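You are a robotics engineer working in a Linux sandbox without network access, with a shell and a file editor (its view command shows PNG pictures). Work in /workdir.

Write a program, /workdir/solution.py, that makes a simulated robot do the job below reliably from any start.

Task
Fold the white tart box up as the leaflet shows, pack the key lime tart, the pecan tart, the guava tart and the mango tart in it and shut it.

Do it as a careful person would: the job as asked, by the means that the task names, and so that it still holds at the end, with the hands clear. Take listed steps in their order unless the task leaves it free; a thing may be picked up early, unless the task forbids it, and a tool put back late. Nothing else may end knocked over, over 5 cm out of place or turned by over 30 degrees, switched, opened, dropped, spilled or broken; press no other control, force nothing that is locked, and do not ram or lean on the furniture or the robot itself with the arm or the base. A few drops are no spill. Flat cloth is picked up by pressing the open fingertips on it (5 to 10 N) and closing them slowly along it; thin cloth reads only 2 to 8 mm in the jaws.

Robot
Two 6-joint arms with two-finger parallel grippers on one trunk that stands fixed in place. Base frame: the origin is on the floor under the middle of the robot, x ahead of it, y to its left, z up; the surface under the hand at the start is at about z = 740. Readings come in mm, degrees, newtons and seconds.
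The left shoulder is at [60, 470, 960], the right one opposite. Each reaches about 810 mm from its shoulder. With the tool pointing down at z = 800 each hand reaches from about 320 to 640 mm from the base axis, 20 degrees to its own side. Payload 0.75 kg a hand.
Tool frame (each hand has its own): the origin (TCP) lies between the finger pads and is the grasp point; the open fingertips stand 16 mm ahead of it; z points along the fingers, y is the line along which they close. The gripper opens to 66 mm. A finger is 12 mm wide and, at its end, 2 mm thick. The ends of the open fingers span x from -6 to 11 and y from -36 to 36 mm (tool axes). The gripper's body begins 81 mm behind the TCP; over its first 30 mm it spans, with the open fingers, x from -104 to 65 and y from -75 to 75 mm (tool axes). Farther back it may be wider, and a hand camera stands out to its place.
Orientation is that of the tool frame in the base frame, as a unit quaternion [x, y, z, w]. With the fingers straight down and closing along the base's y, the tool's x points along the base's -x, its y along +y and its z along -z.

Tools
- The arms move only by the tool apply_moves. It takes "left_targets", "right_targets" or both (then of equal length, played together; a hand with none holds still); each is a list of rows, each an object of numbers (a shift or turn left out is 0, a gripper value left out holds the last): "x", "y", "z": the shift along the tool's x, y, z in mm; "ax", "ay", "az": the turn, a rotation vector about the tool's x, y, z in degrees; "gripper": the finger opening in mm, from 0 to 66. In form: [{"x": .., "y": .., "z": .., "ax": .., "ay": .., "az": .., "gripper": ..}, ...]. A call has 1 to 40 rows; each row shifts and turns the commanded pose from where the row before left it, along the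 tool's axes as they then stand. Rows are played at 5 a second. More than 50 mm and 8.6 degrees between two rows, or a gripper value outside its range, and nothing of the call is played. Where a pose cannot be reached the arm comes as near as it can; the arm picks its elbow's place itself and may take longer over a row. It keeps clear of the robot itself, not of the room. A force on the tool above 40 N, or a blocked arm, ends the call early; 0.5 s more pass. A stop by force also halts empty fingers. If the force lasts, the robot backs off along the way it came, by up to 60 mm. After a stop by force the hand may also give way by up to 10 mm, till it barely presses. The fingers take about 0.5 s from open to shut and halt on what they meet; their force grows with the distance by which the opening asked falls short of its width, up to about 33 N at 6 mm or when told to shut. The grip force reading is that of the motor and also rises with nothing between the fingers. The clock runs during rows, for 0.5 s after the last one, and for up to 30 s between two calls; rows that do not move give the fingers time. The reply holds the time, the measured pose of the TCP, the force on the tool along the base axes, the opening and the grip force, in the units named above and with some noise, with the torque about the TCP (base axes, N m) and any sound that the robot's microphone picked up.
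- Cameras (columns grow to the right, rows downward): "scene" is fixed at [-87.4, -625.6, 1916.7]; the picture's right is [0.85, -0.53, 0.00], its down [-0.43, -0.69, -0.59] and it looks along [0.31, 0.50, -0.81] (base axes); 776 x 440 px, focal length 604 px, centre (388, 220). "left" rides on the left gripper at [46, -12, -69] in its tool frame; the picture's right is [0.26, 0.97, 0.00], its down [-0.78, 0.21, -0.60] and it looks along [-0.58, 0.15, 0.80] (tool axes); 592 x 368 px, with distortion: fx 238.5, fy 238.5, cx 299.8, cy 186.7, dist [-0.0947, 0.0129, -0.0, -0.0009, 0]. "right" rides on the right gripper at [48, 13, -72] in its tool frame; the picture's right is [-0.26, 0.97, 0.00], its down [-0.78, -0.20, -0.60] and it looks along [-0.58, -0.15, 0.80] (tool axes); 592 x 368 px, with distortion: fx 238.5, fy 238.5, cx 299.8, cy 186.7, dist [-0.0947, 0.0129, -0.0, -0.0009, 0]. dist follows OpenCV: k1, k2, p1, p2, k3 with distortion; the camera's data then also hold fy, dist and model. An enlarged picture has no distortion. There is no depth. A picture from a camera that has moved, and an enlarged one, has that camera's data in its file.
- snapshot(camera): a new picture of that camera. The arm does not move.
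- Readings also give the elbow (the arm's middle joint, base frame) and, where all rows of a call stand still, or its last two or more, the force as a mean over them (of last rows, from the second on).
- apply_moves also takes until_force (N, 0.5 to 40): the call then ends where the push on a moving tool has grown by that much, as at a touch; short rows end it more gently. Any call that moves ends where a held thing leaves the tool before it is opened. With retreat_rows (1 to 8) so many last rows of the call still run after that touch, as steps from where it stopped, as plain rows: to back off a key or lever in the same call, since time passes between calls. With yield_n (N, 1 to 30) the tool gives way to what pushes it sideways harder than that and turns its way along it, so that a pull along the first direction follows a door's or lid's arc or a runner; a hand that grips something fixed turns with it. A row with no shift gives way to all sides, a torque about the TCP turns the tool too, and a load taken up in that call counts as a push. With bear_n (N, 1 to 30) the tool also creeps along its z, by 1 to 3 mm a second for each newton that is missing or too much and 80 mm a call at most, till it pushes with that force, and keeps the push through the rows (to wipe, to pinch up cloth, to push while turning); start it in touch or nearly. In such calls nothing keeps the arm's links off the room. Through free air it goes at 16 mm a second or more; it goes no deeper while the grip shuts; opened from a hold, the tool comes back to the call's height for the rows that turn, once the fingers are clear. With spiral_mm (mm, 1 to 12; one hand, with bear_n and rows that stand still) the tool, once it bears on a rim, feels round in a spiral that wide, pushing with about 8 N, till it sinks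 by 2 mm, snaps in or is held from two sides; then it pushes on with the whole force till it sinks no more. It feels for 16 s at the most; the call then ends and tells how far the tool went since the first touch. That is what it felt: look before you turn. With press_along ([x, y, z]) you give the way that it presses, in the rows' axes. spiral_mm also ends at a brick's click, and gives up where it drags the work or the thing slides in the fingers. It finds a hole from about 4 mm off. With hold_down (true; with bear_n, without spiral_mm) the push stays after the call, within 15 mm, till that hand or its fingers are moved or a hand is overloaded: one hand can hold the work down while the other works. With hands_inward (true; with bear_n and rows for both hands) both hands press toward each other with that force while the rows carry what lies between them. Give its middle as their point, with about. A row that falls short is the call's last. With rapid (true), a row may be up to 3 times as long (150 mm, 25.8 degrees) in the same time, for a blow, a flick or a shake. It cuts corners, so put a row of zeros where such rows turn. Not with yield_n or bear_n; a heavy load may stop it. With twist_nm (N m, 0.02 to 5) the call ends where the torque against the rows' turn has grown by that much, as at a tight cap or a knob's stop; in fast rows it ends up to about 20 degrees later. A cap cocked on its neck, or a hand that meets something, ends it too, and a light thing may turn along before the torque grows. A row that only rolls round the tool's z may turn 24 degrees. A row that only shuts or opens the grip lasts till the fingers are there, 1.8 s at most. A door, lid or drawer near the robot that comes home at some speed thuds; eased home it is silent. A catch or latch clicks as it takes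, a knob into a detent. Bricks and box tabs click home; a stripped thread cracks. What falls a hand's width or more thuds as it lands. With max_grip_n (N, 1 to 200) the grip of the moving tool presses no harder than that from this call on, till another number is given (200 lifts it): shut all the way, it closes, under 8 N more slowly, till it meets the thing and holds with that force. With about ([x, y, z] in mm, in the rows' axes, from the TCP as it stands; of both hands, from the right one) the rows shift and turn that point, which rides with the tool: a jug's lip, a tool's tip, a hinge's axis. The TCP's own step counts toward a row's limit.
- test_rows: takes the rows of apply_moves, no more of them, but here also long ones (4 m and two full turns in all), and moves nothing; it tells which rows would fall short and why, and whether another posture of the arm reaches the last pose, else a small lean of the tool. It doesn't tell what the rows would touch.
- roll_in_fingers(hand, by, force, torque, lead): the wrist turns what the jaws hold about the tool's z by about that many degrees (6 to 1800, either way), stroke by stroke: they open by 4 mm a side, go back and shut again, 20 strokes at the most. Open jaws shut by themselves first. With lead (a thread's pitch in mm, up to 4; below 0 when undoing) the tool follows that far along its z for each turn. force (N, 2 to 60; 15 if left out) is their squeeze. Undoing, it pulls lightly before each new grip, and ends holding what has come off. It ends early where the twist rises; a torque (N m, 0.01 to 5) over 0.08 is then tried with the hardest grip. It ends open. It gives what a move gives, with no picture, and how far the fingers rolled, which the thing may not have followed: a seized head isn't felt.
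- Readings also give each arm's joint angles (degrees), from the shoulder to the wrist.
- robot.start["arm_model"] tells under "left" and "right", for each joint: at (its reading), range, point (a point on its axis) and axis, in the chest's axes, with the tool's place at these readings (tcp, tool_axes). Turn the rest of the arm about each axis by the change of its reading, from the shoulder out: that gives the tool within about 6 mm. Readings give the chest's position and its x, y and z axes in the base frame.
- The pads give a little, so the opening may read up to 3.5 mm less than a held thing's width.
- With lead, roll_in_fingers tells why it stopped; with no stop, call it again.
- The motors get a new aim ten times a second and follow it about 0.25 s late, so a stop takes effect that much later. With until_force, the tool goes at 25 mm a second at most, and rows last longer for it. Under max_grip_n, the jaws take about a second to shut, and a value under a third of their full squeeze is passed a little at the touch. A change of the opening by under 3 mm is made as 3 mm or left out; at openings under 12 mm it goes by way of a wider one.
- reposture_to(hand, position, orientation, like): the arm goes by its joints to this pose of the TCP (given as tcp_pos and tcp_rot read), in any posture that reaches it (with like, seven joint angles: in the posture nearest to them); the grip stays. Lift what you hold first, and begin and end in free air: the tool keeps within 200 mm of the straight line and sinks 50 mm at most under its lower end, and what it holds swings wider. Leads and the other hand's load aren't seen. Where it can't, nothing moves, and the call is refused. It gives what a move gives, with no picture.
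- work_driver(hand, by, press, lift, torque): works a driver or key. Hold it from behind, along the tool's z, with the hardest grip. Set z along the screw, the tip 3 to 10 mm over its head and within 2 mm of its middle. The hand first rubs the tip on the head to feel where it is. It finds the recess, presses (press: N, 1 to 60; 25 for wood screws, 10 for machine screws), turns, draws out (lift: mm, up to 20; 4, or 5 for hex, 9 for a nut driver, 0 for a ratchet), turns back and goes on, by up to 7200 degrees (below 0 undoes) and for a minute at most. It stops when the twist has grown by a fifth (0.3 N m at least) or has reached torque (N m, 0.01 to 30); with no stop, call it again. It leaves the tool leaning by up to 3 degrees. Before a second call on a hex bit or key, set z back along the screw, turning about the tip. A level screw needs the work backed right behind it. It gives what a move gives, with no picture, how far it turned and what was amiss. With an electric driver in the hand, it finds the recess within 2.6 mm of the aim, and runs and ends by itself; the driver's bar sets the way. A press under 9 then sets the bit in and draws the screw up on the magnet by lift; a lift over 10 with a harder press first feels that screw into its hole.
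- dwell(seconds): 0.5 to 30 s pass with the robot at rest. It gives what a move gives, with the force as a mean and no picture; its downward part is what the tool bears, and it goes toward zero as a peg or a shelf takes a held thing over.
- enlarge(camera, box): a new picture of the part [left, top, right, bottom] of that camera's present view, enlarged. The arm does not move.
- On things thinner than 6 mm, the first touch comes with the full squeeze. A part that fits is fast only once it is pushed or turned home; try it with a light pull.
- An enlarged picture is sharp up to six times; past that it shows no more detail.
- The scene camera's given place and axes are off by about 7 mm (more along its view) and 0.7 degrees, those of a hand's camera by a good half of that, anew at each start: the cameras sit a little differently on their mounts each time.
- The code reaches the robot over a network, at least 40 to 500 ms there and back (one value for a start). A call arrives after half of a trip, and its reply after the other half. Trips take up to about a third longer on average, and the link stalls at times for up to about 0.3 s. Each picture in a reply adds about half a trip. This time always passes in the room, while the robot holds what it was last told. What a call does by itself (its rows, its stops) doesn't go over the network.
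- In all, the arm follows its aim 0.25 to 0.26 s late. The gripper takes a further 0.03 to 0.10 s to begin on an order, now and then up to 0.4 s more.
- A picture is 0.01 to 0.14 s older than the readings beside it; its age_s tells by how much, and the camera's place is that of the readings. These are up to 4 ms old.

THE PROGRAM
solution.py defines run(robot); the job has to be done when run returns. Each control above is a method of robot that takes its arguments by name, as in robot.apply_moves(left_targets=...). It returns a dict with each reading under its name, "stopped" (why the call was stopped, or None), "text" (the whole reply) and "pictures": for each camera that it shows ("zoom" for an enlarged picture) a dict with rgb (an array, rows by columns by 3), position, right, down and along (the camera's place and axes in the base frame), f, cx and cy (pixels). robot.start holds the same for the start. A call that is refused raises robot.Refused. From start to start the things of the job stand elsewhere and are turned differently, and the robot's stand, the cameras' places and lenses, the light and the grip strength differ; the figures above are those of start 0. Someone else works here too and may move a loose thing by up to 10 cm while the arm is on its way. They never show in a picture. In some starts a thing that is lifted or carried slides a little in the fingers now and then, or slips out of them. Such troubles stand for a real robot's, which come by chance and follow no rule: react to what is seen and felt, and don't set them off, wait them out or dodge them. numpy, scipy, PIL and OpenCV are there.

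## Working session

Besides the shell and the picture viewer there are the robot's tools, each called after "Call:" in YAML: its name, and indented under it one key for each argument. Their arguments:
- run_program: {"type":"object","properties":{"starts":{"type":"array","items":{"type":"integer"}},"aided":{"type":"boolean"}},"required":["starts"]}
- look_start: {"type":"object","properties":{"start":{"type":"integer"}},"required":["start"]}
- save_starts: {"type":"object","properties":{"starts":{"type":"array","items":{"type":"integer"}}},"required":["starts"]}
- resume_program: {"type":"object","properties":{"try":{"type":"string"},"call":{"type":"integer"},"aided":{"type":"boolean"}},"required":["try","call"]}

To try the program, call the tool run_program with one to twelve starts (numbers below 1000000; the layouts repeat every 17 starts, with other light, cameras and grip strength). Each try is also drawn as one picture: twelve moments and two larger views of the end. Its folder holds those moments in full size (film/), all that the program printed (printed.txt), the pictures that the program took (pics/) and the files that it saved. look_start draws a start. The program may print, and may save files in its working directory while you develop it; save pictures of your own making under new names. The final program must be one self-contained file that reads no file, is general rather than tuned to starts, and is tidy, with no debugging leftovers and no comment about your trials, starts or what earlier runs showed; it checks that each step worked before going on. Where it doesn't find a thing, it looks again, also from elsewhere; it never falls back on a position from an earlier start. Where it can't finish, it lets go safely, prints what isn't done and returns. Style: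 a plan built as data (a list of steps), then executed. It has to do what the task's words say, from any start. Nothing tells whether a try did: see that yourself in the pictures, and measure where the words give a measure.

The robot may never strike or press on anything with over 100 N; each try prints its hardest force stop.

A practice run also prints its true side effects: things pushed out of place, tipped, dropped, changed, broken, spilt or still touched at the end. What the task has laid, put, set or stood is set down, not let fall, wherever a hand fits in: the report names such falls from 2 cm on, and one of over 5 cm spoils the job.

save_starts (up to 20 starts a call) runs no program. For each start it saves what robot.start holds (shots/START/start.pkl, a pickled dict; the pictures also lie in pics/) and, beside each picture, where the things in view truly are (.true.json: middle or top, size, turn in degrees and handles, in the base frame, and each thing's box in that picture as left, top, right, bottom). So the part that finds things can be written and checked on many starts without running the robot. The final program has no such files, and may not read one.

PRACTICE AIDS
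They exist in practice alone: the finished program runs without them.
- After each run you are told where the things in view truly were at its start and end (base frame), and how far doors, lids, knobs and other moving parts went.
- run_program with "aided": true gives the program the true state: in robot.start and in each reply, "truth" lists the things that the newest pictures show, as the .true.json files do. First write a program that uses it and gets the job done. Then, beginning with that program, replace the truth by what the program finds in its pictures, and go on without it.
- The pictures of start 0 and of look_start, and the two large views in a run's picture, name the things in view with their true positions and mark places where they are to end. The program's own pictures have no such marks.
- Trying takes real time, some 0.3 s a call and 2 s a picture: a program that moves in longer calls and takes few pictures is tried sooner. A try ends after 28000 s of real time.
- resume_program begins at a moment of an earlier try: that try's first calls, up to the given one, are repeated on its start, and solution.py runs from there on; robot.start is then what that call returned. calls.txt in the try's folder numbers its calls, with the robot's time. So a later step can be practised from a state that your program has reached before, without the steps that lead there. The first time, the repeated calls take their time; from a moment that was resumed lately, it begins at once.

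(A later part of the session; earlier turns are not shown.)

```bash
cd /workdir; cat src/a_kin.py
```

```text
"""Folds the tart box, packs the four tarts in it and shuts it.

The hand cameras fit a hinged model of the card to its edges; the flat blank also serves to calibrate both arms.
The job is the list PLAN at the end. Each step builds a script of moves in the box's own axes, has the box put where
that script fits, plays it and is checked by camera. Units: mm, degrees, newtons.
"""
import functools
import itertools
import re
from collections import namedtuple

import cv2
import numpy as np
from scipy.spatial.transform import Rotation

SIDES = ('left', 'right')
X, Y, Z = np.eye(3)
TABLE = 740.
TIP = 16.


class Trouble(Exception):
    """A step didn't go as planned."""


class Unreachable(Trouble):
    pass


class Slipped(Trouble):
    pass


class Moved(Trouble):
    pass


# ---------------------------------------------------------------- geometry

def unit(v):
    v = np.asarray(v, float)
    return v / np.linalg.norm(v)


def cs(degrees):
    return np.cos(np.radians(degrees)), np.sin(np.radians(degrees))


def wrap(degrees, period=360):
    return (degrees + period / 2) % period - period / 2


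def rot(axis, degrees):
    (x, y, z), (c, s) = unit(axis), cs(degrees)
    d = 1 - c
    return np.array([[c + d * x * x, d * x * y - s * z, d * x * z + s * y],
                     [d * x * y + s * z, c + d * y * y, d * y * z - s * x],
                     [d * x * z - s * y, d * y * z + s * x, c + d * z * z]])


def rotvec(R):
    return np.degrees(Rotation.from_matrix(R).as_rotvec())


def turn(v):
    return cv2.Rodrigues(np.radians(np.asarray(v, float)))[0]


def frame(z, y):
    z = unit(z)
    y = unit(np.asarray(y, float) - z * (z @ y))
    return np.column_stack([np.cross(y, z), y, z])


def leaning(lean_x, lean_y, closing):
    """A tool whose fingers point so many degrees from straight down toward x and y."""
    lean = np.hypot(lean_x, lean_y)
    c, s = cs(lean)
    return frame(np.r_[np.array([lean_x, lean_y]) * s / max(lean, 1e-9), -c], closing)


def placed(state):
    """Turn and origin of a thing that lies on the table at state's x, y and yaw."""
    return rot(Z, state['yaw']), np.array([state['x'], state['y'], TABLE])


def spot(state):
    return np.array([state['x'], state['y']])


@functools.lru_cache(maxsize=None)
def edge_points(boxes):
    """Points along the edges of some boxes."""
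    out = []
    for low, high in np.frombuffer(boxes).reshape(-1, 2, 3):
        for k in range(3):
            axes = [(a, b) for a, b in zip(low, high)]
            axes[k] = np.linspace(low[k], high[k], int((high[k] - low[k]) / 20) + 2)
            out += itertools.product(*axes)
    return np.unique(out, axis=0)


class Solid(namedtuple('Solid', 'R origin boxes')):
    """Boxes, each a low and a high corner, in axes of their own."""

    def points(self):
        return edge_points(self.boxes.tobytes()) @ self.R.T + self.origin

    def distance(self, points):
        local = (points - self.origin) @ self.R
        d = np.abs(local[:, None] - self.boxes.mean(1)) - (self.boxes[:, 1] - self.boxes[:, 0]) / 2
        return (np.linalg.norm(np.maximum(d, 0), axis=2) + np.minimum(d.max(2), 0)).min()

    def blocks(self, eye, rays):
        start, rays = (eye - self.origin) @ self.R, rays @ self.R
        ends = (self.boxes - start)[None] / np.where(rays == 0, 1e-9, rays)[:, None, None]
        enter, leave = ends.min(2).max(2), ends.max(2).min(2)
        return ((enter < leave) & (enter > 0)).any(1)


def solid(R, origin, *boxes):
    return Solid(R, np.asarray(origin, float), np.array(boxes, float))


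def gap(some, others):
    """The least distance between two groups of solids."""
    points = [np.concatenate([s.points() for s in group]) for group in (others, some)]
    return min(s.distance(p) for group, p in zip((some, others), points) for s in group)


# ---------------------------------------------------------------- the arms

SHOULDER = np.array([60., -470, 960])
UPPER, FORE, WRIST = np.array([60., 0, 300]), 300., 199.8
LIMITS = np.array([[-175, 175], [-104, 70], [2, 178], [-175, 175], [-105, 126], [-175, 175]], float)
UNWOUND = np.array([0, 0, 90, 0, 60, 0.])
REACH = 596.
STRAIGHT = np.array([[0, 0, 1.], [0, 1, 0], [-1, 0, 0]])
MIRROR = np.diag([1., -1, 1])
PLATE = solid(np.eye(3), (0, 0, 0), ((-240, -640, 833), (163, 640, 890)))
SAG = np.array([0, -0.125, -0.05, 0, 0, 0])
FRICTION = np.array([0.16, 1.05, 0.38, 0.13, 0.14, 0.17])
STIFFNESS = np.array([130, 190, 280, 60, 130, 30.])


def links(side, q):
    """Tool pose, joint axes and points on them; the left arm is the mirror image of the right."""
    R1 = rot(Z, q[0])
    elbow = SHOULDER + R1 @ rot(Y, q[1]) @ UPPER
    R3 = R1 @ rot(Y, q[1] + q[2] - 90)
    wrist = elbow + R3[:, 0] * FORE
    R4 = R3 @ rot(X, q[3])
    R6 = R4 @ rot(Y, q[4]) @ rot(X, q[5])
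    p, R = wrist + R6[:, 0] * WRIST, R6 @ STRAIGHT
    axes = np.array([Z, R1[:, 1], R1[:, 1], R3[:, 0], R4[:, 1], R6[:, 0]])
    points = np.array([SHOULDER, SHOULDER, elbow, wrist, wrist, wrist])
    if side == 'left':
        return MIRROR @ p, MIRROR @ R @ MIRROR, -axes @ MIRROR, points @ MIRROR
    return p, R, axes, points


def forward(side, q):
    return links(side, q)[:2]


def inverse(side, p, R, near):
    if side == 'left':
        p, R = MIRROR @ p, MIRROR @ R @ MIRROR
    R6 = R @ STRAIGHT.T
    w = p - R6[:, 0] * WRIST - SHOULDER
    d, upper = np.linalg.norm(w), np.linalg.norm(UPPER)
    if not 100 < d < upper + FORE - 0.5:
        raise Unreachable(f'the {side} hand cannot reach that far')
    rise = np.degrees(np.arcsin(w[2] / d))
    a = np.degrees(np.arccos((upper ** 2 + d * d - FORE ** 2) / (2 * upper * d)))
    b = np.degrees(np.arccos((FORE ** 2 + d * d - upper ** 2) / (2 * FORE * d)))
    q1 = np.degrees(np.arctan2(w[1], w[0]))
    q2 = 90 - rise - a - np.degrees(np.arctan2(UPPER[0], UPPER[2]))
    M = (rot(Z, q1) @ rot(Y, b - rise)).T @ R6
    wrist = np.degrees([np.arctan2(M[1, 0], -M[2, 0]), np.arccos(np.clip(M[0, 0], -1, 1)), np.arctan2(M[0, 1], M[0, 2])])
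    q = np.r_[q1, q2, b - rise + 90 - q2, wrist]
    both = [near + wrap(v - near) for v in (q, q + [0, 0, 0, 180, -2 * q[4], 180])]
    return min(both, key=lambda v: np.abs(v - near).sum())


def spare_turn(q):
    """How far the joints are from their limits, and the wrist from straight."""
    return min((q - LIMITS[:, 0]).min(), (LIMITS[:, 1] - q).min(), q[4])


def hand_solid(side, tip, R, width):
    s, w = (-1 if side == 'left' else 1), round(width / 2)
    boxes = [((-36, -50, -112), (36, 50, -81)), ((-20, -75, -112), (20, 75, -81)), ((-104, -25, -130), (-30, 25, -85)),
             ((36, 13 * s - 14, -88), (65, 13 * s + 14, -58)), ((-38, -32, -230), (32, 32, -112))]
    for z0, z1, x0, x1, thick in ((6, 16, -5, 10, 6), (-10, 6, -8, 13, 13), (-30, -10, -12, 16, 21), (-81, -30, -20, 22, 38)):
        boxes += [((x0, w, z0), (x1, w + thick, z1)), ((x0, -w - thick, z0), (x1, -w, z1))]
    return solid(R, tip - TIP * R[:, 2], *boxes)


Aim = namedtuple('Aim', 'tip R grip push', defaults=(None, np.zeros(3)))


class Arm:
    """One arm. It tracks its commanded pose and leads it ahead of the wanted one against weight, friction and load."""

    def __init__(self, side, start):
        self.side = side
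        self.shoulder = MIRROR @ SHOULDER if side == 'left' else SHOULDER
        self.errors = np.zeros(17)  # joint offsets, shift of the arm, shift and turn of the camera on its mount, tilt of the arm
        self.read(start)
        camera = start['pictures'][side]
        self.mount = self.R_read.T @ (camera['position'] - self.p_read), self.R_read.T @ camera_axes(camera)
        self.q, self.push = self.q_read, np.zeros(3)
        self.way, self.friction = np.array([0, 0.35, 0, 0, 0, 0]), FRICTION.copy()
        self.doubt = np.array([np.diag([f * f, f * f / 9]) for f in FRICTION])
        self.command = forward(side, self.q + self.lead(self.q, self.way, self.push))

    def read(self, reply):
        s = self.side
        self.p_read, self.R_read = np.array(reply[s + '_tcp_pos'], float), Rotation.from_quat(reply[s + '_tcp_rot']).as_matrix()
        self.q_read = self.finer(np.array(reply[s + '_joint angles'], float)[[0, 1, 3, 4, 5, 6]], self.p_read, self.R_read)
        self.width = reply[s + '_width']

    def finer(self, q, p, R):
        """The joint angles that go with a pose, which is read more finely than they are."""
        try:
            fine = inverse(self.side, p, R, q)
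        except Unreachable:
            return q
        return fine if np.abs(fine - q).max() < 1 else q

    def seat(self, errors):
        """The turn and shift that take the arm from where it is said to be mounted to where it is."""
        tilt = turn((errors[15], errors[16], 0))
        return tilt, self.shoulder + errors[6:9] - tilt @ self.shoulder

    def tip(self, q=None, errors=None):
        e = self.errors if errors is None else errors
        (p, R), (tilt, shift) = forward(self.side, (self.q if q is None else q) + e[:6]), self.seat(e)
        return tilt @ (p + TIP * R[:, 2]) + shift, tilt @ R

    def camera(self, q, errors=None):
        e = self.errors if errors is None else errors
        (tip, R), (place, axes) = self.tip(q, e), self.mount
        return tip + R @ (place + axes @ e[9:12] - TIP * Z), R @ turn(e[12:15]) @ axes

    def solve(self, aim, near=UNWOUND):
        offsets, (tilt, shift) = self.errors[:6], self.seat(self.errors)
        return inverse(self.side, (aim.tip - TIP * aim.R[:, 2] - shift) @ tilt, tilt.T @ aim.R, near + offsets) - offsets

    def joints(self, aim, near=UNWOUND):
        q = self.solve(aim, near)
        if np.any(q < LIMITS[:, 0] + 2) or np.any(q > LIMITS[:, 1] - 2):
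            raise Unreachable(f'a joint of the {self.side} arm would pass its limit')
        return q

    def spare_reach(self, aim):
        far = np.linalg.norm(aim.tip - (TIP + WRIST) * aim.R[:, 2] - self.shoulder - self.errors[6:9])
        return min(REACH - far, far - 150)

    def easy_poses(self, aims):
        """The joint angles of those aims that the arm takes with some way to spare."""
        poses = [self.solve(aim) for aim in aims if self.spare_reach(aim) > 10]
        return [q for q in poses if spare_turn(q) > 10]

    def solids(self, q=None, width=None):
        q = self.q if q is None else q
        elbow, wrist = links(self.side, q)[3][2:4]
        forearm = solid(frame(wrist - elbow, np.cross(Z, wrist - elbow)), elbow, ((-32, -32, -30), (32, 32, FORE + 30)))
        return [hand_solid(self.side, *self.tip(q), self.width if width is None else width), forearm]

    def lead(self, q, way, push):
        p, R, axes, points = links(self.side, q)
        weight = np.zeros(6)
        for last, mass, centre in ((2, 0.8, points[1:3].mean(0)), (4, 0.9, points[2:4].mean(0)), (6, 1., points[3] + R[:, 2] * 80)):
            weight[:last] += (axes * np.cross(centre - points, -Z * mass * 9.81e-3)).sum(1)[:last]
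        friction = self.friction + [0, 0.07 * (weight[1] - 7.3), 0, 0, 0, 0]
        load = np.cross(axes, p + TIP * R[:, 2] - points) @ push / 1000
        return SAG * weight + friction * way + np.degrees(load / STIFFNESS)

    def path(self, aims, step, spin):
        """Fills in one aim a row."""
        (tip, R), push, out = self.tip(), self.push, []
        for aim in aims:
            shift, v, more = aim.tip - tip, rotvec(R.T @ aim.R), aim.push - push
            n = max(1, int(np.ceil(max(np.linalg.norm(shift) / step, np.linalg.norm(v) / spin, np.linalg.norm(more) / 4) - 1e-6)))
            out += [Aim(tip + shift * k / n, R @ turn(v * k / n), aim.grip, push + more * k / n) for k in range(1, n + 1)]
            tip, R, push = aim.tip, aim.R, aim.push
        return out

    def rows(self, path):
        """The rows of a path, each with the state that it leaves the arm in."""
        q, way, (p, R), out = self.q, self.way, self.command, []
        for aim in path:
            new = self.joints(aim, q)
            q, way = new, np.clip(way + (new - q) / 0.06, -1, 1)
            p1, R1 = forward(self.side, q + self.lead(q, way, aim.push))
            row = dict(zip(('x', 'y', 'z', 'ax', 'ay', 'az'), map(float, np.r_[R.T @ (p1 - p), rotvec(R.T @ R1)])))
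            if aim.grip is not None:
                row['gripper'] = float(aim.grip)
            p, R = p1, R1
            out.append((row, (q, way, aim.push, (p, R))))
        return out

    def learn(self):
        """After a move through free air, shares each joint's miss between its command and its friction (a Kalman step)."""
        H = np.column_stack([np.ones(6), -self.way])
        self.doubt[:, 0, 0] += (0.15 * FRICTION) ** 2
        spread = np.einsum('jab,jb->ja', self.doubt, H)
        gain = spread * ((np.abs(self.way) > 0.99) / ((spread * H).sum(1) + (0.1 * FRICTION + 0.04) ** 2))[:, None]
        self.doubt -= gain[:, :, None] * spread[:, None]
        change = gain * np.clip(self.q_read - self.q, -1.5, 1.5)[:, None]
        self.friction = np.clip(self.friction + change[:, 1], 0.3 * FRICTION, 2 * FRICTION)
        self.command = forward(self.side, inverse(self.side, *self.command, self.q) + change[:, 0])

    def reset(self):
        """A stop makes the measured pose the commanded one, and the arm then hangs a little below that."""
        self.push = np.zeros(3)
        self.command = forward(self.side, self.q_read + self.lead(self.q_read, np.zeros(6), self.push))
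        self.doubt[:, 0, 0] += (0.3 * FRICTION) ** 2


class Rig:
    """Both arms and their cameras."""

    def __init__(self, robot):
        self.robot = robot
        self.arms = {side: Arm(side, robot.start) for side in SIDES}
        self.clicks = 0

    def call(self, name, **arguments):
        try:
            reply = getattr(self.robot, name)(**arguments)
        except self.robot.Refused as refusal:
            raise Trouble(f'refused: {refusal}')
        if 'left_tcp_pos' in reply:
            for arm in self.arms.values():
                arm.read(reply)
        self.clicks += ' '.join(re.findall(r'heard:.*', reply.get('text') or '')).count('click')
        return reply

    def go(self, aims, step=25., spin=5., free=False, carrying=False, squeeze=None):
        """Plays a list of aims for one hand or for each of both. Fingers that lose touch count only when carrying."""
        options = {} if squeeze is None else {'max_grip_n': squeeze}
        for slower in 0.7 ** np.arange(6):
            paths = {side: self.arms[side].path(some, step * slower, spin * slower) for side, some in aims.items()}
            count = max(map(len, paths.values()))
            paths = {side: path + path[-1:] * (count - len(path)) for side, path in paths.items()}
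            rows = {side: self.arms[side].rows(path) for side, path in paths.items()}
            sizes = np.array([list(row.values())[:6] for some in rows.values() for row, _ in some]).reshape(-1, 2, 3)
            if np.all(np.linalg.norm(sizes, axis=2) < (49, 8.4)):
                break
        for first in range(0, count, 40):
            part = {side: some[first:first + 40] for side, some in rows.items()}
            reply = self.call('apply_moves', **{side + '_targets': [row for row, _ in some] for side, some in part.items()}, **options)
            why = reply['stopped'] or next(iter(re.findall(r'.*out of reach.*', reply['text'])), None)
            row = re.search(r'row (\d+)', why or '')
            done = min(int(row.group(1)) if row else 40, count - first)
            for side, some in part.items():
                arm = self.arms[side]
                arm.q, arm.way, arm.push, arm.command = some[done - 1][1]
            if why:
                rest = {side: path[first + done - 1:] for side, path in paths.items()}
                return self.after_stop(why, rest, free, carrying)
        if free:
            for side in aims:
                self.arms[side].learn()

    def after_stop(self, why, rest, free, carrying):
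        pressing = {side: [Aim(*arm.tip(), push=arm.push)] for side, arm in self.arms.items() if side not in rest and arm.push.any()}
        for arm in self.arms.values():
            arm.reset()
        lost_touch = 'left the tool' in why
        if lost_touch and not carrying:
            if pressing:
                self.go(pressing)
            return self.go(rest, 45, 8, free)
        for arm in self.arms.values():
            arm.q = arm.q_read
        raise (Slipped if lost_touch else Trouble)(why)

    def stay(self, side, rows, grip=None, **options):
        arm = self.arms[side]
        self.go({side: [Aim(*arm.tip(), grip, arm.push)] * rows}, **options)

    def settle(self, side, aim, **options):
        """Goes to an aim through free air and makes up for what the arm falls short of it."""
        arm = self.arms[side]
        self.go({side: [aim]}, free=True, **options)
        for _ in range(2):
            if np.linalg.norm(arm.tip(arm.q_read)[0] - aim.tip) > 1.2:
                arm.q = arm.q_read
                self.go({side: [aim] * 2}, free=True, **options)

    def other(self, side):
        return self.arms[SIDES[side == 'left']]

    def view(self, camera, in_the_way=()):
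        picture, in_the_way = self.call('snapshot', camera=camera)['pictures'][camera], [PLATE, *in_the_way]
        if camera not in SIDES:
            return View(picture, (np.array(picture['position']), camera_axes(picture)), in_the_way)
        arm, other = self.arms[camera], self.other(camera)
        R = camera_axes(picture) @ arm.mount[1].T
        q = arm.finer(arm.q_read, picture['position'] - R @ arm.mount[0], R)
        return View(picture, arm.camera(q), in_the_way + arm.solids(q)[:1] + other.solids(other.q_read), camera, q)
```

```bash
cd /workdir; cat src/b_vision.py
```

```text
# ---------------------------------------------------------------- pictures

def camera_axes(picture):
    return turn(rotvec(np.column_stack([picture[k] for k in ('right', 'down', 'along')])))


# What makes a thing stand out from its surroundings, given red, green and blue.
FEATURES = {'card': lambda r, g, b: (g + b - r) / 2,
            'paper': lambda r, g, b: np.minimum(g, b) - 2 * np.maximum(b - r - 10, 0) - np.maximum(r - g, 0),
            'pastry': lambda r, g, b: g - b,
            'not table': lambda r, g, b: 100 * np.clip(1 - (r - g) / (0.35 * r + 10), 0, 1)}
FLOOR = 12.
DIRECTIONS = 16


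class View:
    """A picture, the pose of its camera, and which of its pixels the robot leaves open."""

    def __init__(self, picture, pose, in_the_way, side=None, q=None):
        self.rgb = np.asarray(picture['rgb'], np.float32)
        (self.p, self.R), self.side, self.q = pose, side, q
        self.f = np.array([picture['f'], picture.get('fy', picture['f'])], float)
        self.c = np.array([picture['cx'], picture['cy']], float) - 0.5
        self.dist = np.array(picture.get('dist', np.zeros(5)), float)
        self.maps = {}
        height, width = self.rgb.shape[:2]
        grid = np.stack(np.meshgrid(np.arange(2, width, 4.), np.arange(2, height, 4.)), -1)
        rays = self.rays(grid.reshape(-1, 2))
        hidden = np.any([s.blocks(self.p, rays) for s in in_the_way], 0).reshape(grid.shape[:2]).astype(np.uint8)
        self.open = 1 - cv2.resize(cv2.dilate(hidden, np.ones((3, 3))), (width, height), interpolation=cv2.INTER_NEAREST)
        self.open[:4] = self.open[-4:] = self.open[:, :4] = self.open[:, -4:] = 0

    def pixels(self, local):
        z = np.maximum(local[..., 2], 1e-3)
        x, y = local[..., 0] / z, local[..., 1] / z
        k1, k2, p1, p2, k3 = self.dist
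        r = np.minimum(x * x + y * y, 6.)
        bent = [x * k + 2 * p1 * x * y + p2 * (r + 2 * x * x), y * k + p1 * (r + 2 * y * y) + 2 * p2 * x * y]
        return np.stack(bent, -1) * self.f + self.c

    def project(self, points, pose=None):
        p, R = pose or (self.p, self.R)
        return self.pixels((points - p) @ R)

    def edges(self, points, tangents, pose=None):
        """Where an outline that runs anticlockwise lies in the picture, and its outward normals there."""
        uv = self.project(points, pose)
        t = self.project(points + tangents, pose) - uv
        return uv, t[..., ::-1] * [-1, 1] / (np.linalg.norm(t, axis=-1, keepdims=True) + 1e-9)

    def rays(self, uv):
        guess = np.clip((uv - self.c) / self.f, -3, 3)
        for _ in range(8):
            local = np.column_stack([guess, np.ones(len(guess))])
            guess = np.clip(guess + (uv - self.pixels(local)) / self.f, -3, 3)
        return local @ self.R.T

    def cells(self, uv):
        height, width = self.open.shape
        return np.clip(uv[..., 1] + 0.5, 0, height - 1).astype(int), np.clip(uv[..., 0] + 0.5, 0, width - 1).astype(int)

    def shows(self, uv):
        return self.open[self.cells(uv)] > 0

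    def feature(self, name):
        if name not in self.maps:
            self.maps[name] = np.maximum(FEATURES[name](*cv2.split(cv2.GaussianBlur(self.rgb, (0, 0), 0.6))), 0)
        return self.maps[name]

    def votes(self, name, radius):
        """For each direction and pixel: how much it speaks for an edge there, within a radius, where the feature ends."""
        if (name, radius) not in self.maps:
            F = self.feature(name)
            gx, gy = cv2.Sobel(F, cv2.CV_32F, 1, 0) / 8, cv2.Sobel(F, cv2.CV_32F, 0, 1) / 8
            drop = 3 * np.hypot(gx, gy) / (cv2.dilate(F, np.ones((5, 5))) + FLOOR)
            strength = np.clip((drop - 0.25) / 0.3, 0, 1) * self.open
            heading = np.degrees(np.arctan2(-gy, -gx))
            disc = cv2.getStructuringElement(cv2.MORPH_ELLIPSE, (2 * radius + 1,) * 2)
            maps = [cv2.dilate(strength * (np.abs(wrap(heading - k * 360 / DIRECTIONS)) < 24), disc) for k in range(DIRECTIONS)]
            self.maps[name, radius] = np.array([(cv2.GaussianBlur(m, (0, 0), 0.6 * radius) - 0.35) * self.open for m in maps], np.float16)
        return self.maps[name, radius]

    def score(self, name, radius, points, tangents):
        uv, n = self.edges(points, tangents)
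        k = np.rint(np.arctan2(n[..., 1], n[..., 0]) * DIRECTIONS / (2 * np.pi)).astype(int) % DIRECTIONS
        return self.votes(name, radius)[(k,) + self.cells(uv)].sum(-1, dtype=float)

    def match(self, name, uv, normals, reach):
        """Searches along each normal for the place where the feature ends: whether it is there, and the place."""
        s = np.arange(-reach - 3, reach + 3.01, 0.5)
        line = np.clip(uv[:, None] + normals[:, None] * s[:, None], -99, 9999).astype(np.float32)
        F = cv2.remap(self.feature(name), line[..., 0], line[..., 1], cv2.INTER_LINEAR)
        k, rows = np.arange(6, len(s) - 6), np.arange(len(uv))[:, None]
        drop = (F[:, k - 3] - F[:, k + 3]) * self.shows(line[:, k])
        relative = drop / (F[:, k - 3] + FLOOR)
        best = (np.sqrt(np.maximum(drop * relative, 0)) * (relative > 0.3) * (1 - 0.5 * np.abs(s[k]) / reach)).argmax(1)
        near = k[best][:, None] + np.arange(-4, 5)
        weight = np.maximum(F[rows, near - 1] - F[rows, near + 1], 0) ** 2 + 1e-9
        offset = (weight * s[near]).sum(1) / weight.sum(1)
        return relative[rows[:, 0], best] > 0.3, uv + normals * offset[:, None]


# ---------------------------------------------------------------- the things

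def along_outline(corners, spacing):
    """Evenly spaced points on a closed outline, with its direction at each."""
    corners, points, tangents = np.array(corners, float), [], []
    for a, b in zip(corners, np.roll(corners, -1, 0)):
        count = int(round(np.linalg.norm(b - a) / spacing))
        points += [a + (b - a) * (k + 0.5) / count for k in range(count)]
        tangents += [unit(b - a)] * count
    return np.array(points), np.array(tangents)


class Outline:
    """A rigid thing, known by an outline that runs anticlockwise as the cameras see it."""

    def __init__(self, feature, corners, spacing):
        self.feature = feature
        self.points, self.tangents = along_outline(corners, spacing)

    def choose(self, view, state):
        return np.arange(len(self.points))

    def place(self, state, chosen):
        R, origin = placed(state)
        return self.points[chosen] @ R.T + origin, self.tangents[chosen] @ R.T


TART = Outline('pastry', [(24.6 * cs(a)[0], 24.6 * cs(a)[1], 22) for a in range(0, 360, 10)], 4)
TIN = Outline('not table', [(85, -85, 5), (85, 85, 5), (-85, 85, 5), (-85, -85, 5)], 8)
LEAFLET = Outline('paper', [(0, 212, 1), (0, -212, 1), (146, -212, 267), (146, 212, 267)], 10)


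def leaflet_solids(state):
    R, origin = placed(state)
    return [solid(R @ rot(Y, 28.7), origin, ((0, -213, 0), (170, 213, 305)))]


def tin_solids(state):
    return [solid(*placed(state), ((-85, -85, -60), (85, 85, 8)), ((-68, -68, 0), (68, 68, 25)))]


CARD = 3.


def box_panels():
    """name: (parent, a point on the crease, its axis, outline), in the flat blank's axes: x across, y toward the lid."""
    def both(*half):
        return list(half) + [(-x, y) for x, y in half[::-1]]
    panels = {'base': (None, None, None, both((91.4, -83.2), (91.4, 79.8))),
              'front': ('base', (0, -83.2), -X, both((92.6, -136.2), (92.6, -83.2))),
              'rim': ('front', (0, -136.2), -X, both((88.4, -143.1), (88.4, -136.2))),
              'inner': ('rim', (0, -143.1), -X, both((32.8, -192.7), (34.8, -195.6), (65.8, -195.6), (67.8, -192.7),
                                                     (85.6, -192.7), (88.4, -143.1))),
              'back': ('base', (0, 79.8), X, both((91.2, 79.8), (91.2, 132.9))),
              'lid': ('back', (0, 132.9), X, both((87.3, 132.9), (87.3, 286))),
              'flap': ('lid', (0, 286), X, both((82, 286), (70.3, 331.2)))}
    for s in (1, -1):
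        def own(*points):
            return [(s * x, y) for x, y in points[::s]]
        panels['side', s] = ('base', (s * 91.4, 0), -s * Y, own((91.4, -80.2), (144.2, -80.2), (144.2, 76.6), (91.4, 76.6)))
        panels['ear', s, -1] = (('side', s), (0, -80), -X, own((94.7, -138.7), (132, -138.7), (142, -119), (142, -80), (94.7, -80)))
        panels['ear', s, 1] = (('side', s), (0, 76.4), X, own((94.7, 76.4), (142, 76.4), (142, 116.7), (132.3, 136.7), (94.7, 136.7)))
        panels['wing', s] = ('lid', (s * 86.8, 0), -s * Y, own((86.8, 139.3), (97.7, 142.6), (104.5, 147.5), (114, 159), (122.3, 172),
                                                               (131.1, 188.4), (131.1, 262), (86.8, 278.8)))
    return panels


class Card:
    """The box: panels on creases. Its state holds x, y, yaw and, under each panel's name, the angle of its crease."""
    feature = 'card'

    def __init__(self):
        self.panels = box_panels()
        self.names = list(self.panels)
        self.labels = np.full((1200, 640), -1, np.int16)
        samples = []
        for k, (*_, corners) in enumerate(self.panels.values()):
            cv2.fillPoly(self.labels, [np.rint((np.array(corners) + (160, 220)) * 32).astype(np.int32)], k, shift=4)
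            points, tangents = along_outline([c + (0,) for c in corners], 5)
            samples.append((np.full(len(points), k), points, tangents))
        self.panel, self.points, self.tangents = map(np.concatenate, zip(*samples))
        self.cut = self.label(self.points + 1.2 * np.cross(self.tangents, Z)) < 0

    def label(self, points):
        return self.labels[np.clip(np.rint((points[..., 1] + 220) * 2), 0, 1199).astype(int),
                           np.clip(np.rint((points[..., 0] + 160) * 2), 0, 639).astype(int)]

    def beyond(self, crease):
        """The panels that turn with a crease."""
        out = [crease]
        for name, (parent, *_) in self.panels.items():
            if parent in out:
                out.append(name)
        return out

    def fold(self, state):
        """For each panel, the turn and shift that take it from the flat blank to where it is."""
        out = {'base': placed(state)}
        for name, (parent, point, axis, _) in self.panels.items():
            if parent:
                (R, origin), Q, hinge = out[parent], rot(axis, state.get(name, 0.)), np.r_[point, CARD / 2]
                out[name] = R @ Q, origin + R @ (hinge - Q @ hinge)
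        return map(np.array, zip(*out.values()))

    def solids(self, state):
        return [solid(R, origin, (np.r_[np.min(panel[3], 0), 0], np.r_[np.max(panel[3], 0), CARD]))
                for R, origin, panel in zip(*self.fold(state), self.panels.values())]

    def choose(self, view, state):
        """The stretches of edge that should stand out in a view: against the table, or by their brown cut."""
        R, origin = self.fold(state)
        eye = np.einsum('kji,kj->ki', R, view.p - origin)
        above = eye[self.panel, 2] > CARD / 2
        chosen = np.column_stack([np.arange(len(above)), above])
        points, tangents = self.place(state, chosen)
        uv, n = view.edges(points, tangents)

        def first_panel(pixels):
            rays = np.einsum('kji,nj->kni', R, view.rays(pixels))
            faces = np.where(eye[:, 2] > CARD / 2, CARD, 0)
            depth = (faces - eye[:, 2])[:, None] / np.where(rays[..., 2] == 0, 1e-9, rays[..., 2])
            hit = (self.label(eye[:, None] + rays * depth[..., None]) == np.arange(len(R))[:, None]) & (depth > 0)
            depth = np.where(hit, depth, np.inf)
            return depth.argmin(0), depth.min(0)
        inside, depth_inside = first_panel(uv - 2 * n)
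        depth_outside = first_panel(uv + 4 * n)[1]
        other_face = self.place(state, np.column_stack([chosen[:, 0], ~above]))[0]
        cut_shows = self.cut & (((view.project(other_face) - uv) * n).sum(1) > 1.5)
        behind = depth_outside > (points - view.p) @ view.R[:, 2] + 6
        return chosen[(inside == self.panel) & np.isfinite(depth_inside) & (np.isinf(depth_outside) | cut_shows & behind)]

    def place(self, state, chosen):
        (R, origin), (index, above) = self.fold(state), chosen.T
        k = self.panel[index]
        points = np.einsum('nij,nj->ni', R[k], self.points[index] + np.outer(above, CARD * Z)) + origin[k]
        return points, np.einsum('nij,nj->ni', R[k], self.tangents[index]) * (2 * above - 1)[:, None]

    def among(self, chosen, names):
        return np.isin(self.panel[chosen[:, 0]], [self.names.index(name) for name in names])


BOX = Card()
CREASE_RANGES = {'side': (0, 140), 'ear': (-60, 140), 'front': (0, 110), 'back': (0, 110), 'lid': (0, 110), 'wing': (0, 150), 'flap': (0, 120)}


# ---------------------------------------------------------------- finding them

def improve(misses, z, noise, rounds):
    """Gauss-Newton steps toward small misses, of which those far above the noise count little, and small values z."""
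    for _ in range(rounds):
        miss = misses(z)
        slopes = np.column_stack([(misses(z + 1e-3 * way) - miss) / 1e-3 for way in np.eye(len(z))])
        weighted = slopes.T / (noise ** 2 + miss ** 2) / 4
        z = z - np.linalg.solve(weighted @ slopes + np.eye(len(z)), weighted @ miss + z)
    return z


def radius_for(view, state, step):
    return int(np.clip(0.6 * step * view.f[0] / np.linalg.norm(view.p - placed(state)[1]) + 1, 2, 12))


def score_places(thing, views, state, spread, step, yaws, most=160):
    """Scores a grid of places round a state: (scores, their x and y, their yaw)."""
    axes = [np.arange(-(reach // step), reach // step + 1) * step for reach in spread]
    places = spot(state) + np.stack(np.meshgrid(*axes), -1).reshape(-1, 2)
    shifts = np.column_stack([places, np.zeros(len(places))])[:, None]
    scores = np.zeros((len(yaws), len(places)))
    for view in views:
        chosen = thing.choose(view, state)
        chosen = chosen[::len(chosen) // most + 1]
        for k, yaw in enumerate(yaws):
            points, tangents = thing.place({**state, 'x': 0, 'y': 0, 'yaw': yaw}, chosen)
            scores[k] += view.score(thing.feature, radius_for(view, state, step), points + shifts, tangents)
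    return scores, places


def search(thing, views, state, spread, step, turns):
    yaws = state['yaw'] + np.asarray(turns, float)
    scores, places = score_places(thing, views, state, spread, step, yaws)
    k, j = np.unravel_index(scores.argmax(), scores.shape)
    return {**state, 'x': places[j, 0], 'y': places[j, 1], 'yaw': wrap(yaws[k])}


def search_crease(views, state, crease):
    """Tries all the angles that a crease may have; the front wall's rim and inner wall curl alike."""
    def score(trial):
        chosen = [BOX.choose(view, trial) for view in views]
        return sum(view.score('card', 3, *BOX.place(trial, some[BOX.among(some, BOX.beyond(crease))])) for view, some in zip(views, chosen))
    curls = [{'rim': angle, 'inner': angle} for angle in (0, 45, 60, 90)] if crease == 'front' else [{}]
    least, most = CREASE_RANGES[crease if isinstance(crease, str) else crease[0]]
    return max(({**state, crease: angle, **curl} for angle in range(least, most + 1, 4) for curl in curls), key=score)


Match = namedtuple('Match', 'view chosen found uv normals')
Fit = namedtuple('Fit', 'state share count matches')


def refine(thing, views, state, doubts, slack=(1., 0.2), reaches=(8, 5, 3, 2)):
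    """Pulls the outline onto the edges in the pictures. doubts: how far each value may be off; slack: each camera."""
    scale = np.r_[list(doubts.values()), np.tile(np.repeat(slack, 3), len(views))]

    def unpack(z):
        x = z * scale
        poses = [(view.p + e[:3], turn(e[3:]) @ view.R) for view, e in zip(views, x[len(doubts):].reshape(-1, 6))]
        return {**state, **{name: state.get(name, 0.) + change for name, change in zip(doubts, x)}}, poses

    def misses(z):
        now, poses = unpack(z)
        return [((m.view.project(thing.place(now, m.chosen)[0], pose) - m.uv) * m.normals).sum(1) for m, pose in zip(matches, poses)]

    def found_misses(z):
        return np.concatenate([some[m.found] for some, m in zip(misses(z), matches)])

    z = np.zeros(len(scale))
    for reach in reaches:
        (now, poses), matches = unpack(z), []
        for view, pose in zip(views, poses):
            chosen = thing.choose(view, now)
            uv, normals = view.edges(*thing.place(now, chosen), pose)
            shown = view.shows(uv)
            if shown.any():
                matches.append(Match(view, chosen[shown], *view.match(thing.feature, uv[shown], normals[shown], reach), normals[shown]))
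            else:
                matches.append(Match(view, chosen[shown], shown[shown], uv[shown], normals[shown]))
        z = improve(found_misses, z, reach / 4, 3)
    matches = [m._replace(found=m.found & (np.abs(miss) < 1.3)) for m, miss in zip(matches, misses(z))]
    found = np.concatenate([m.found for m in matches])
    return Fit(unpack(z)[0], found.sum() / max(len(found), 1), found.sum(), matches)


def support(fit, panels):
    """How many of the edge points of some panels were found, and what share of those looked for."""
    found = np.concatenate([m.found[BOX.among(m.chosen, panels)] for m in fit.matches])
    return found.sum(), found.sum() / max(len(found), 1)


def find_tarts(view, around, spread):
    """The tarts that a view shows round a place, best first."""
    (scores,), places = score_places(TART, [view], {**around, 'yaw': 0}, spread, 4, [0])
    tarts = []
    while scores.max() > 4 and len(tarts) < 6:
        x, y = places[scores.argmax()]
        scores[np.linalg.norm(places - (x, y), axis=1) < 38] = 0
        fit = refine(TART, [view], {'x': x, 'y': y, 'yaw': 0}, {'x': 10, 'y': 10}, (0.01, 0.01), (6, 4))
        match = fit.matches[0]
        uv = view.project(TART.place(fit.state, match.chosen)[0])
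        on_rim = np.linalg.norm(uv - match.uv, axis=1) < 2.2 * view.f[0] / np.linalg.norm(view.p - placed(fit.state)[1]) + 0.7
        if on_rim.sum() >= 18 and on_rim.mean() > 0.7:
            tarts.append({**fit.state, 'flavour': flavour(view, fit.state), 'seen': on_rim.sum() / len(TART.points)})
    return tarts


# The red and green of each filling, as shares of the crust's.
FILLINGS = {'key lime': (0.75, 1.1), 'pecan': (0.32, 0.2), 'guava': (0.78, 0.18), 'mango': (1.03, 0.8)}


def flavour(view, tart):
    def colours(radii, z):
        ring = [(r * cs(a)[0], r * cs(a)[1], z) for r in radii for a in range(0, 360, 8)]
        uv = view.project(placed(tart)[1] + np.array(ring))
        return view.rgb[view.cells(uv)][view.shows(uv), :2]
    filling, crust = colours((11, 13, 15), 21), colours((22,), 23)
    if len(filling) < 20 or len(crust) < 10:
        return None
    shares = np.percentile(filling, 25, axis=0) / np.percentile(crust, 60, axis=0)
    return min(FILLINGS, key=lambda name: np.linalg.norm(shares - FILLINGS[name]))


ERROR_SIZES = np.repeat([3., 15, 3.5, 8, 0.4, 0.5], [6, 3, 2, 1, 3, 2])


def calibrate(arms, sightings):
    """Fits each arm's errors, and the places of the flat blank, to its edges as seen from many poses.

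    sightings: for each place where the blank lay, its state and the matches made there.
    Returns the mean miss, in pixels, in the view that agrees least."""
    def unpack(z):
        errors = dict(zip(SIDES, z[:34].reshape(2, 17) * ERROR_SIZES))
        return errors, [{**state, 'x': state['x'] + x, 'y': state['y'] + y, 'yaw': state['yaw'] + yaw}
                        for (state, _), (x, y, yaw) in zip(sightings, z[34:].reshape(-1, 3) * (100, 100, 20))]

    def misses(z):
        (errors, states), out = unpack(z), []
        for state, seen in zip(states, edges):
            R, origin = placed(state)
            for view, points, uv, normals in seen:
                pose = arms[view.side].camera(view.q, errors[view.side])
                out.append(((view.project(points @ R.T + origin, pose) - uv) * normals).sum(1))
        return out

    edges = [[(m.view, BOX.place({'x': 0, 'y': 0, 'yaw': 0}, m.chosen[m.found])[0] - TABLE * Z, m.uv[m.found], m.normals[m.found])
              for m in matches] for _, matches in sightings]
    z = np.concatenate([arms[side].errors / ERROR_SIZES for side in SIDES] + [np.zeros(3 * len(sightings))])
    z = improve(lambda z: np.concatenate(misses(z)), z, 1.8, 10)
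    (errors, states), worst = unpack(z), max(np.abs(some).mean() for some in misses(z))
    for side in SIDES:
        arms[side].errors = errors[side]
    for (state, _), new in zip(sightings, states):
        state.update(new)
    return worst
```

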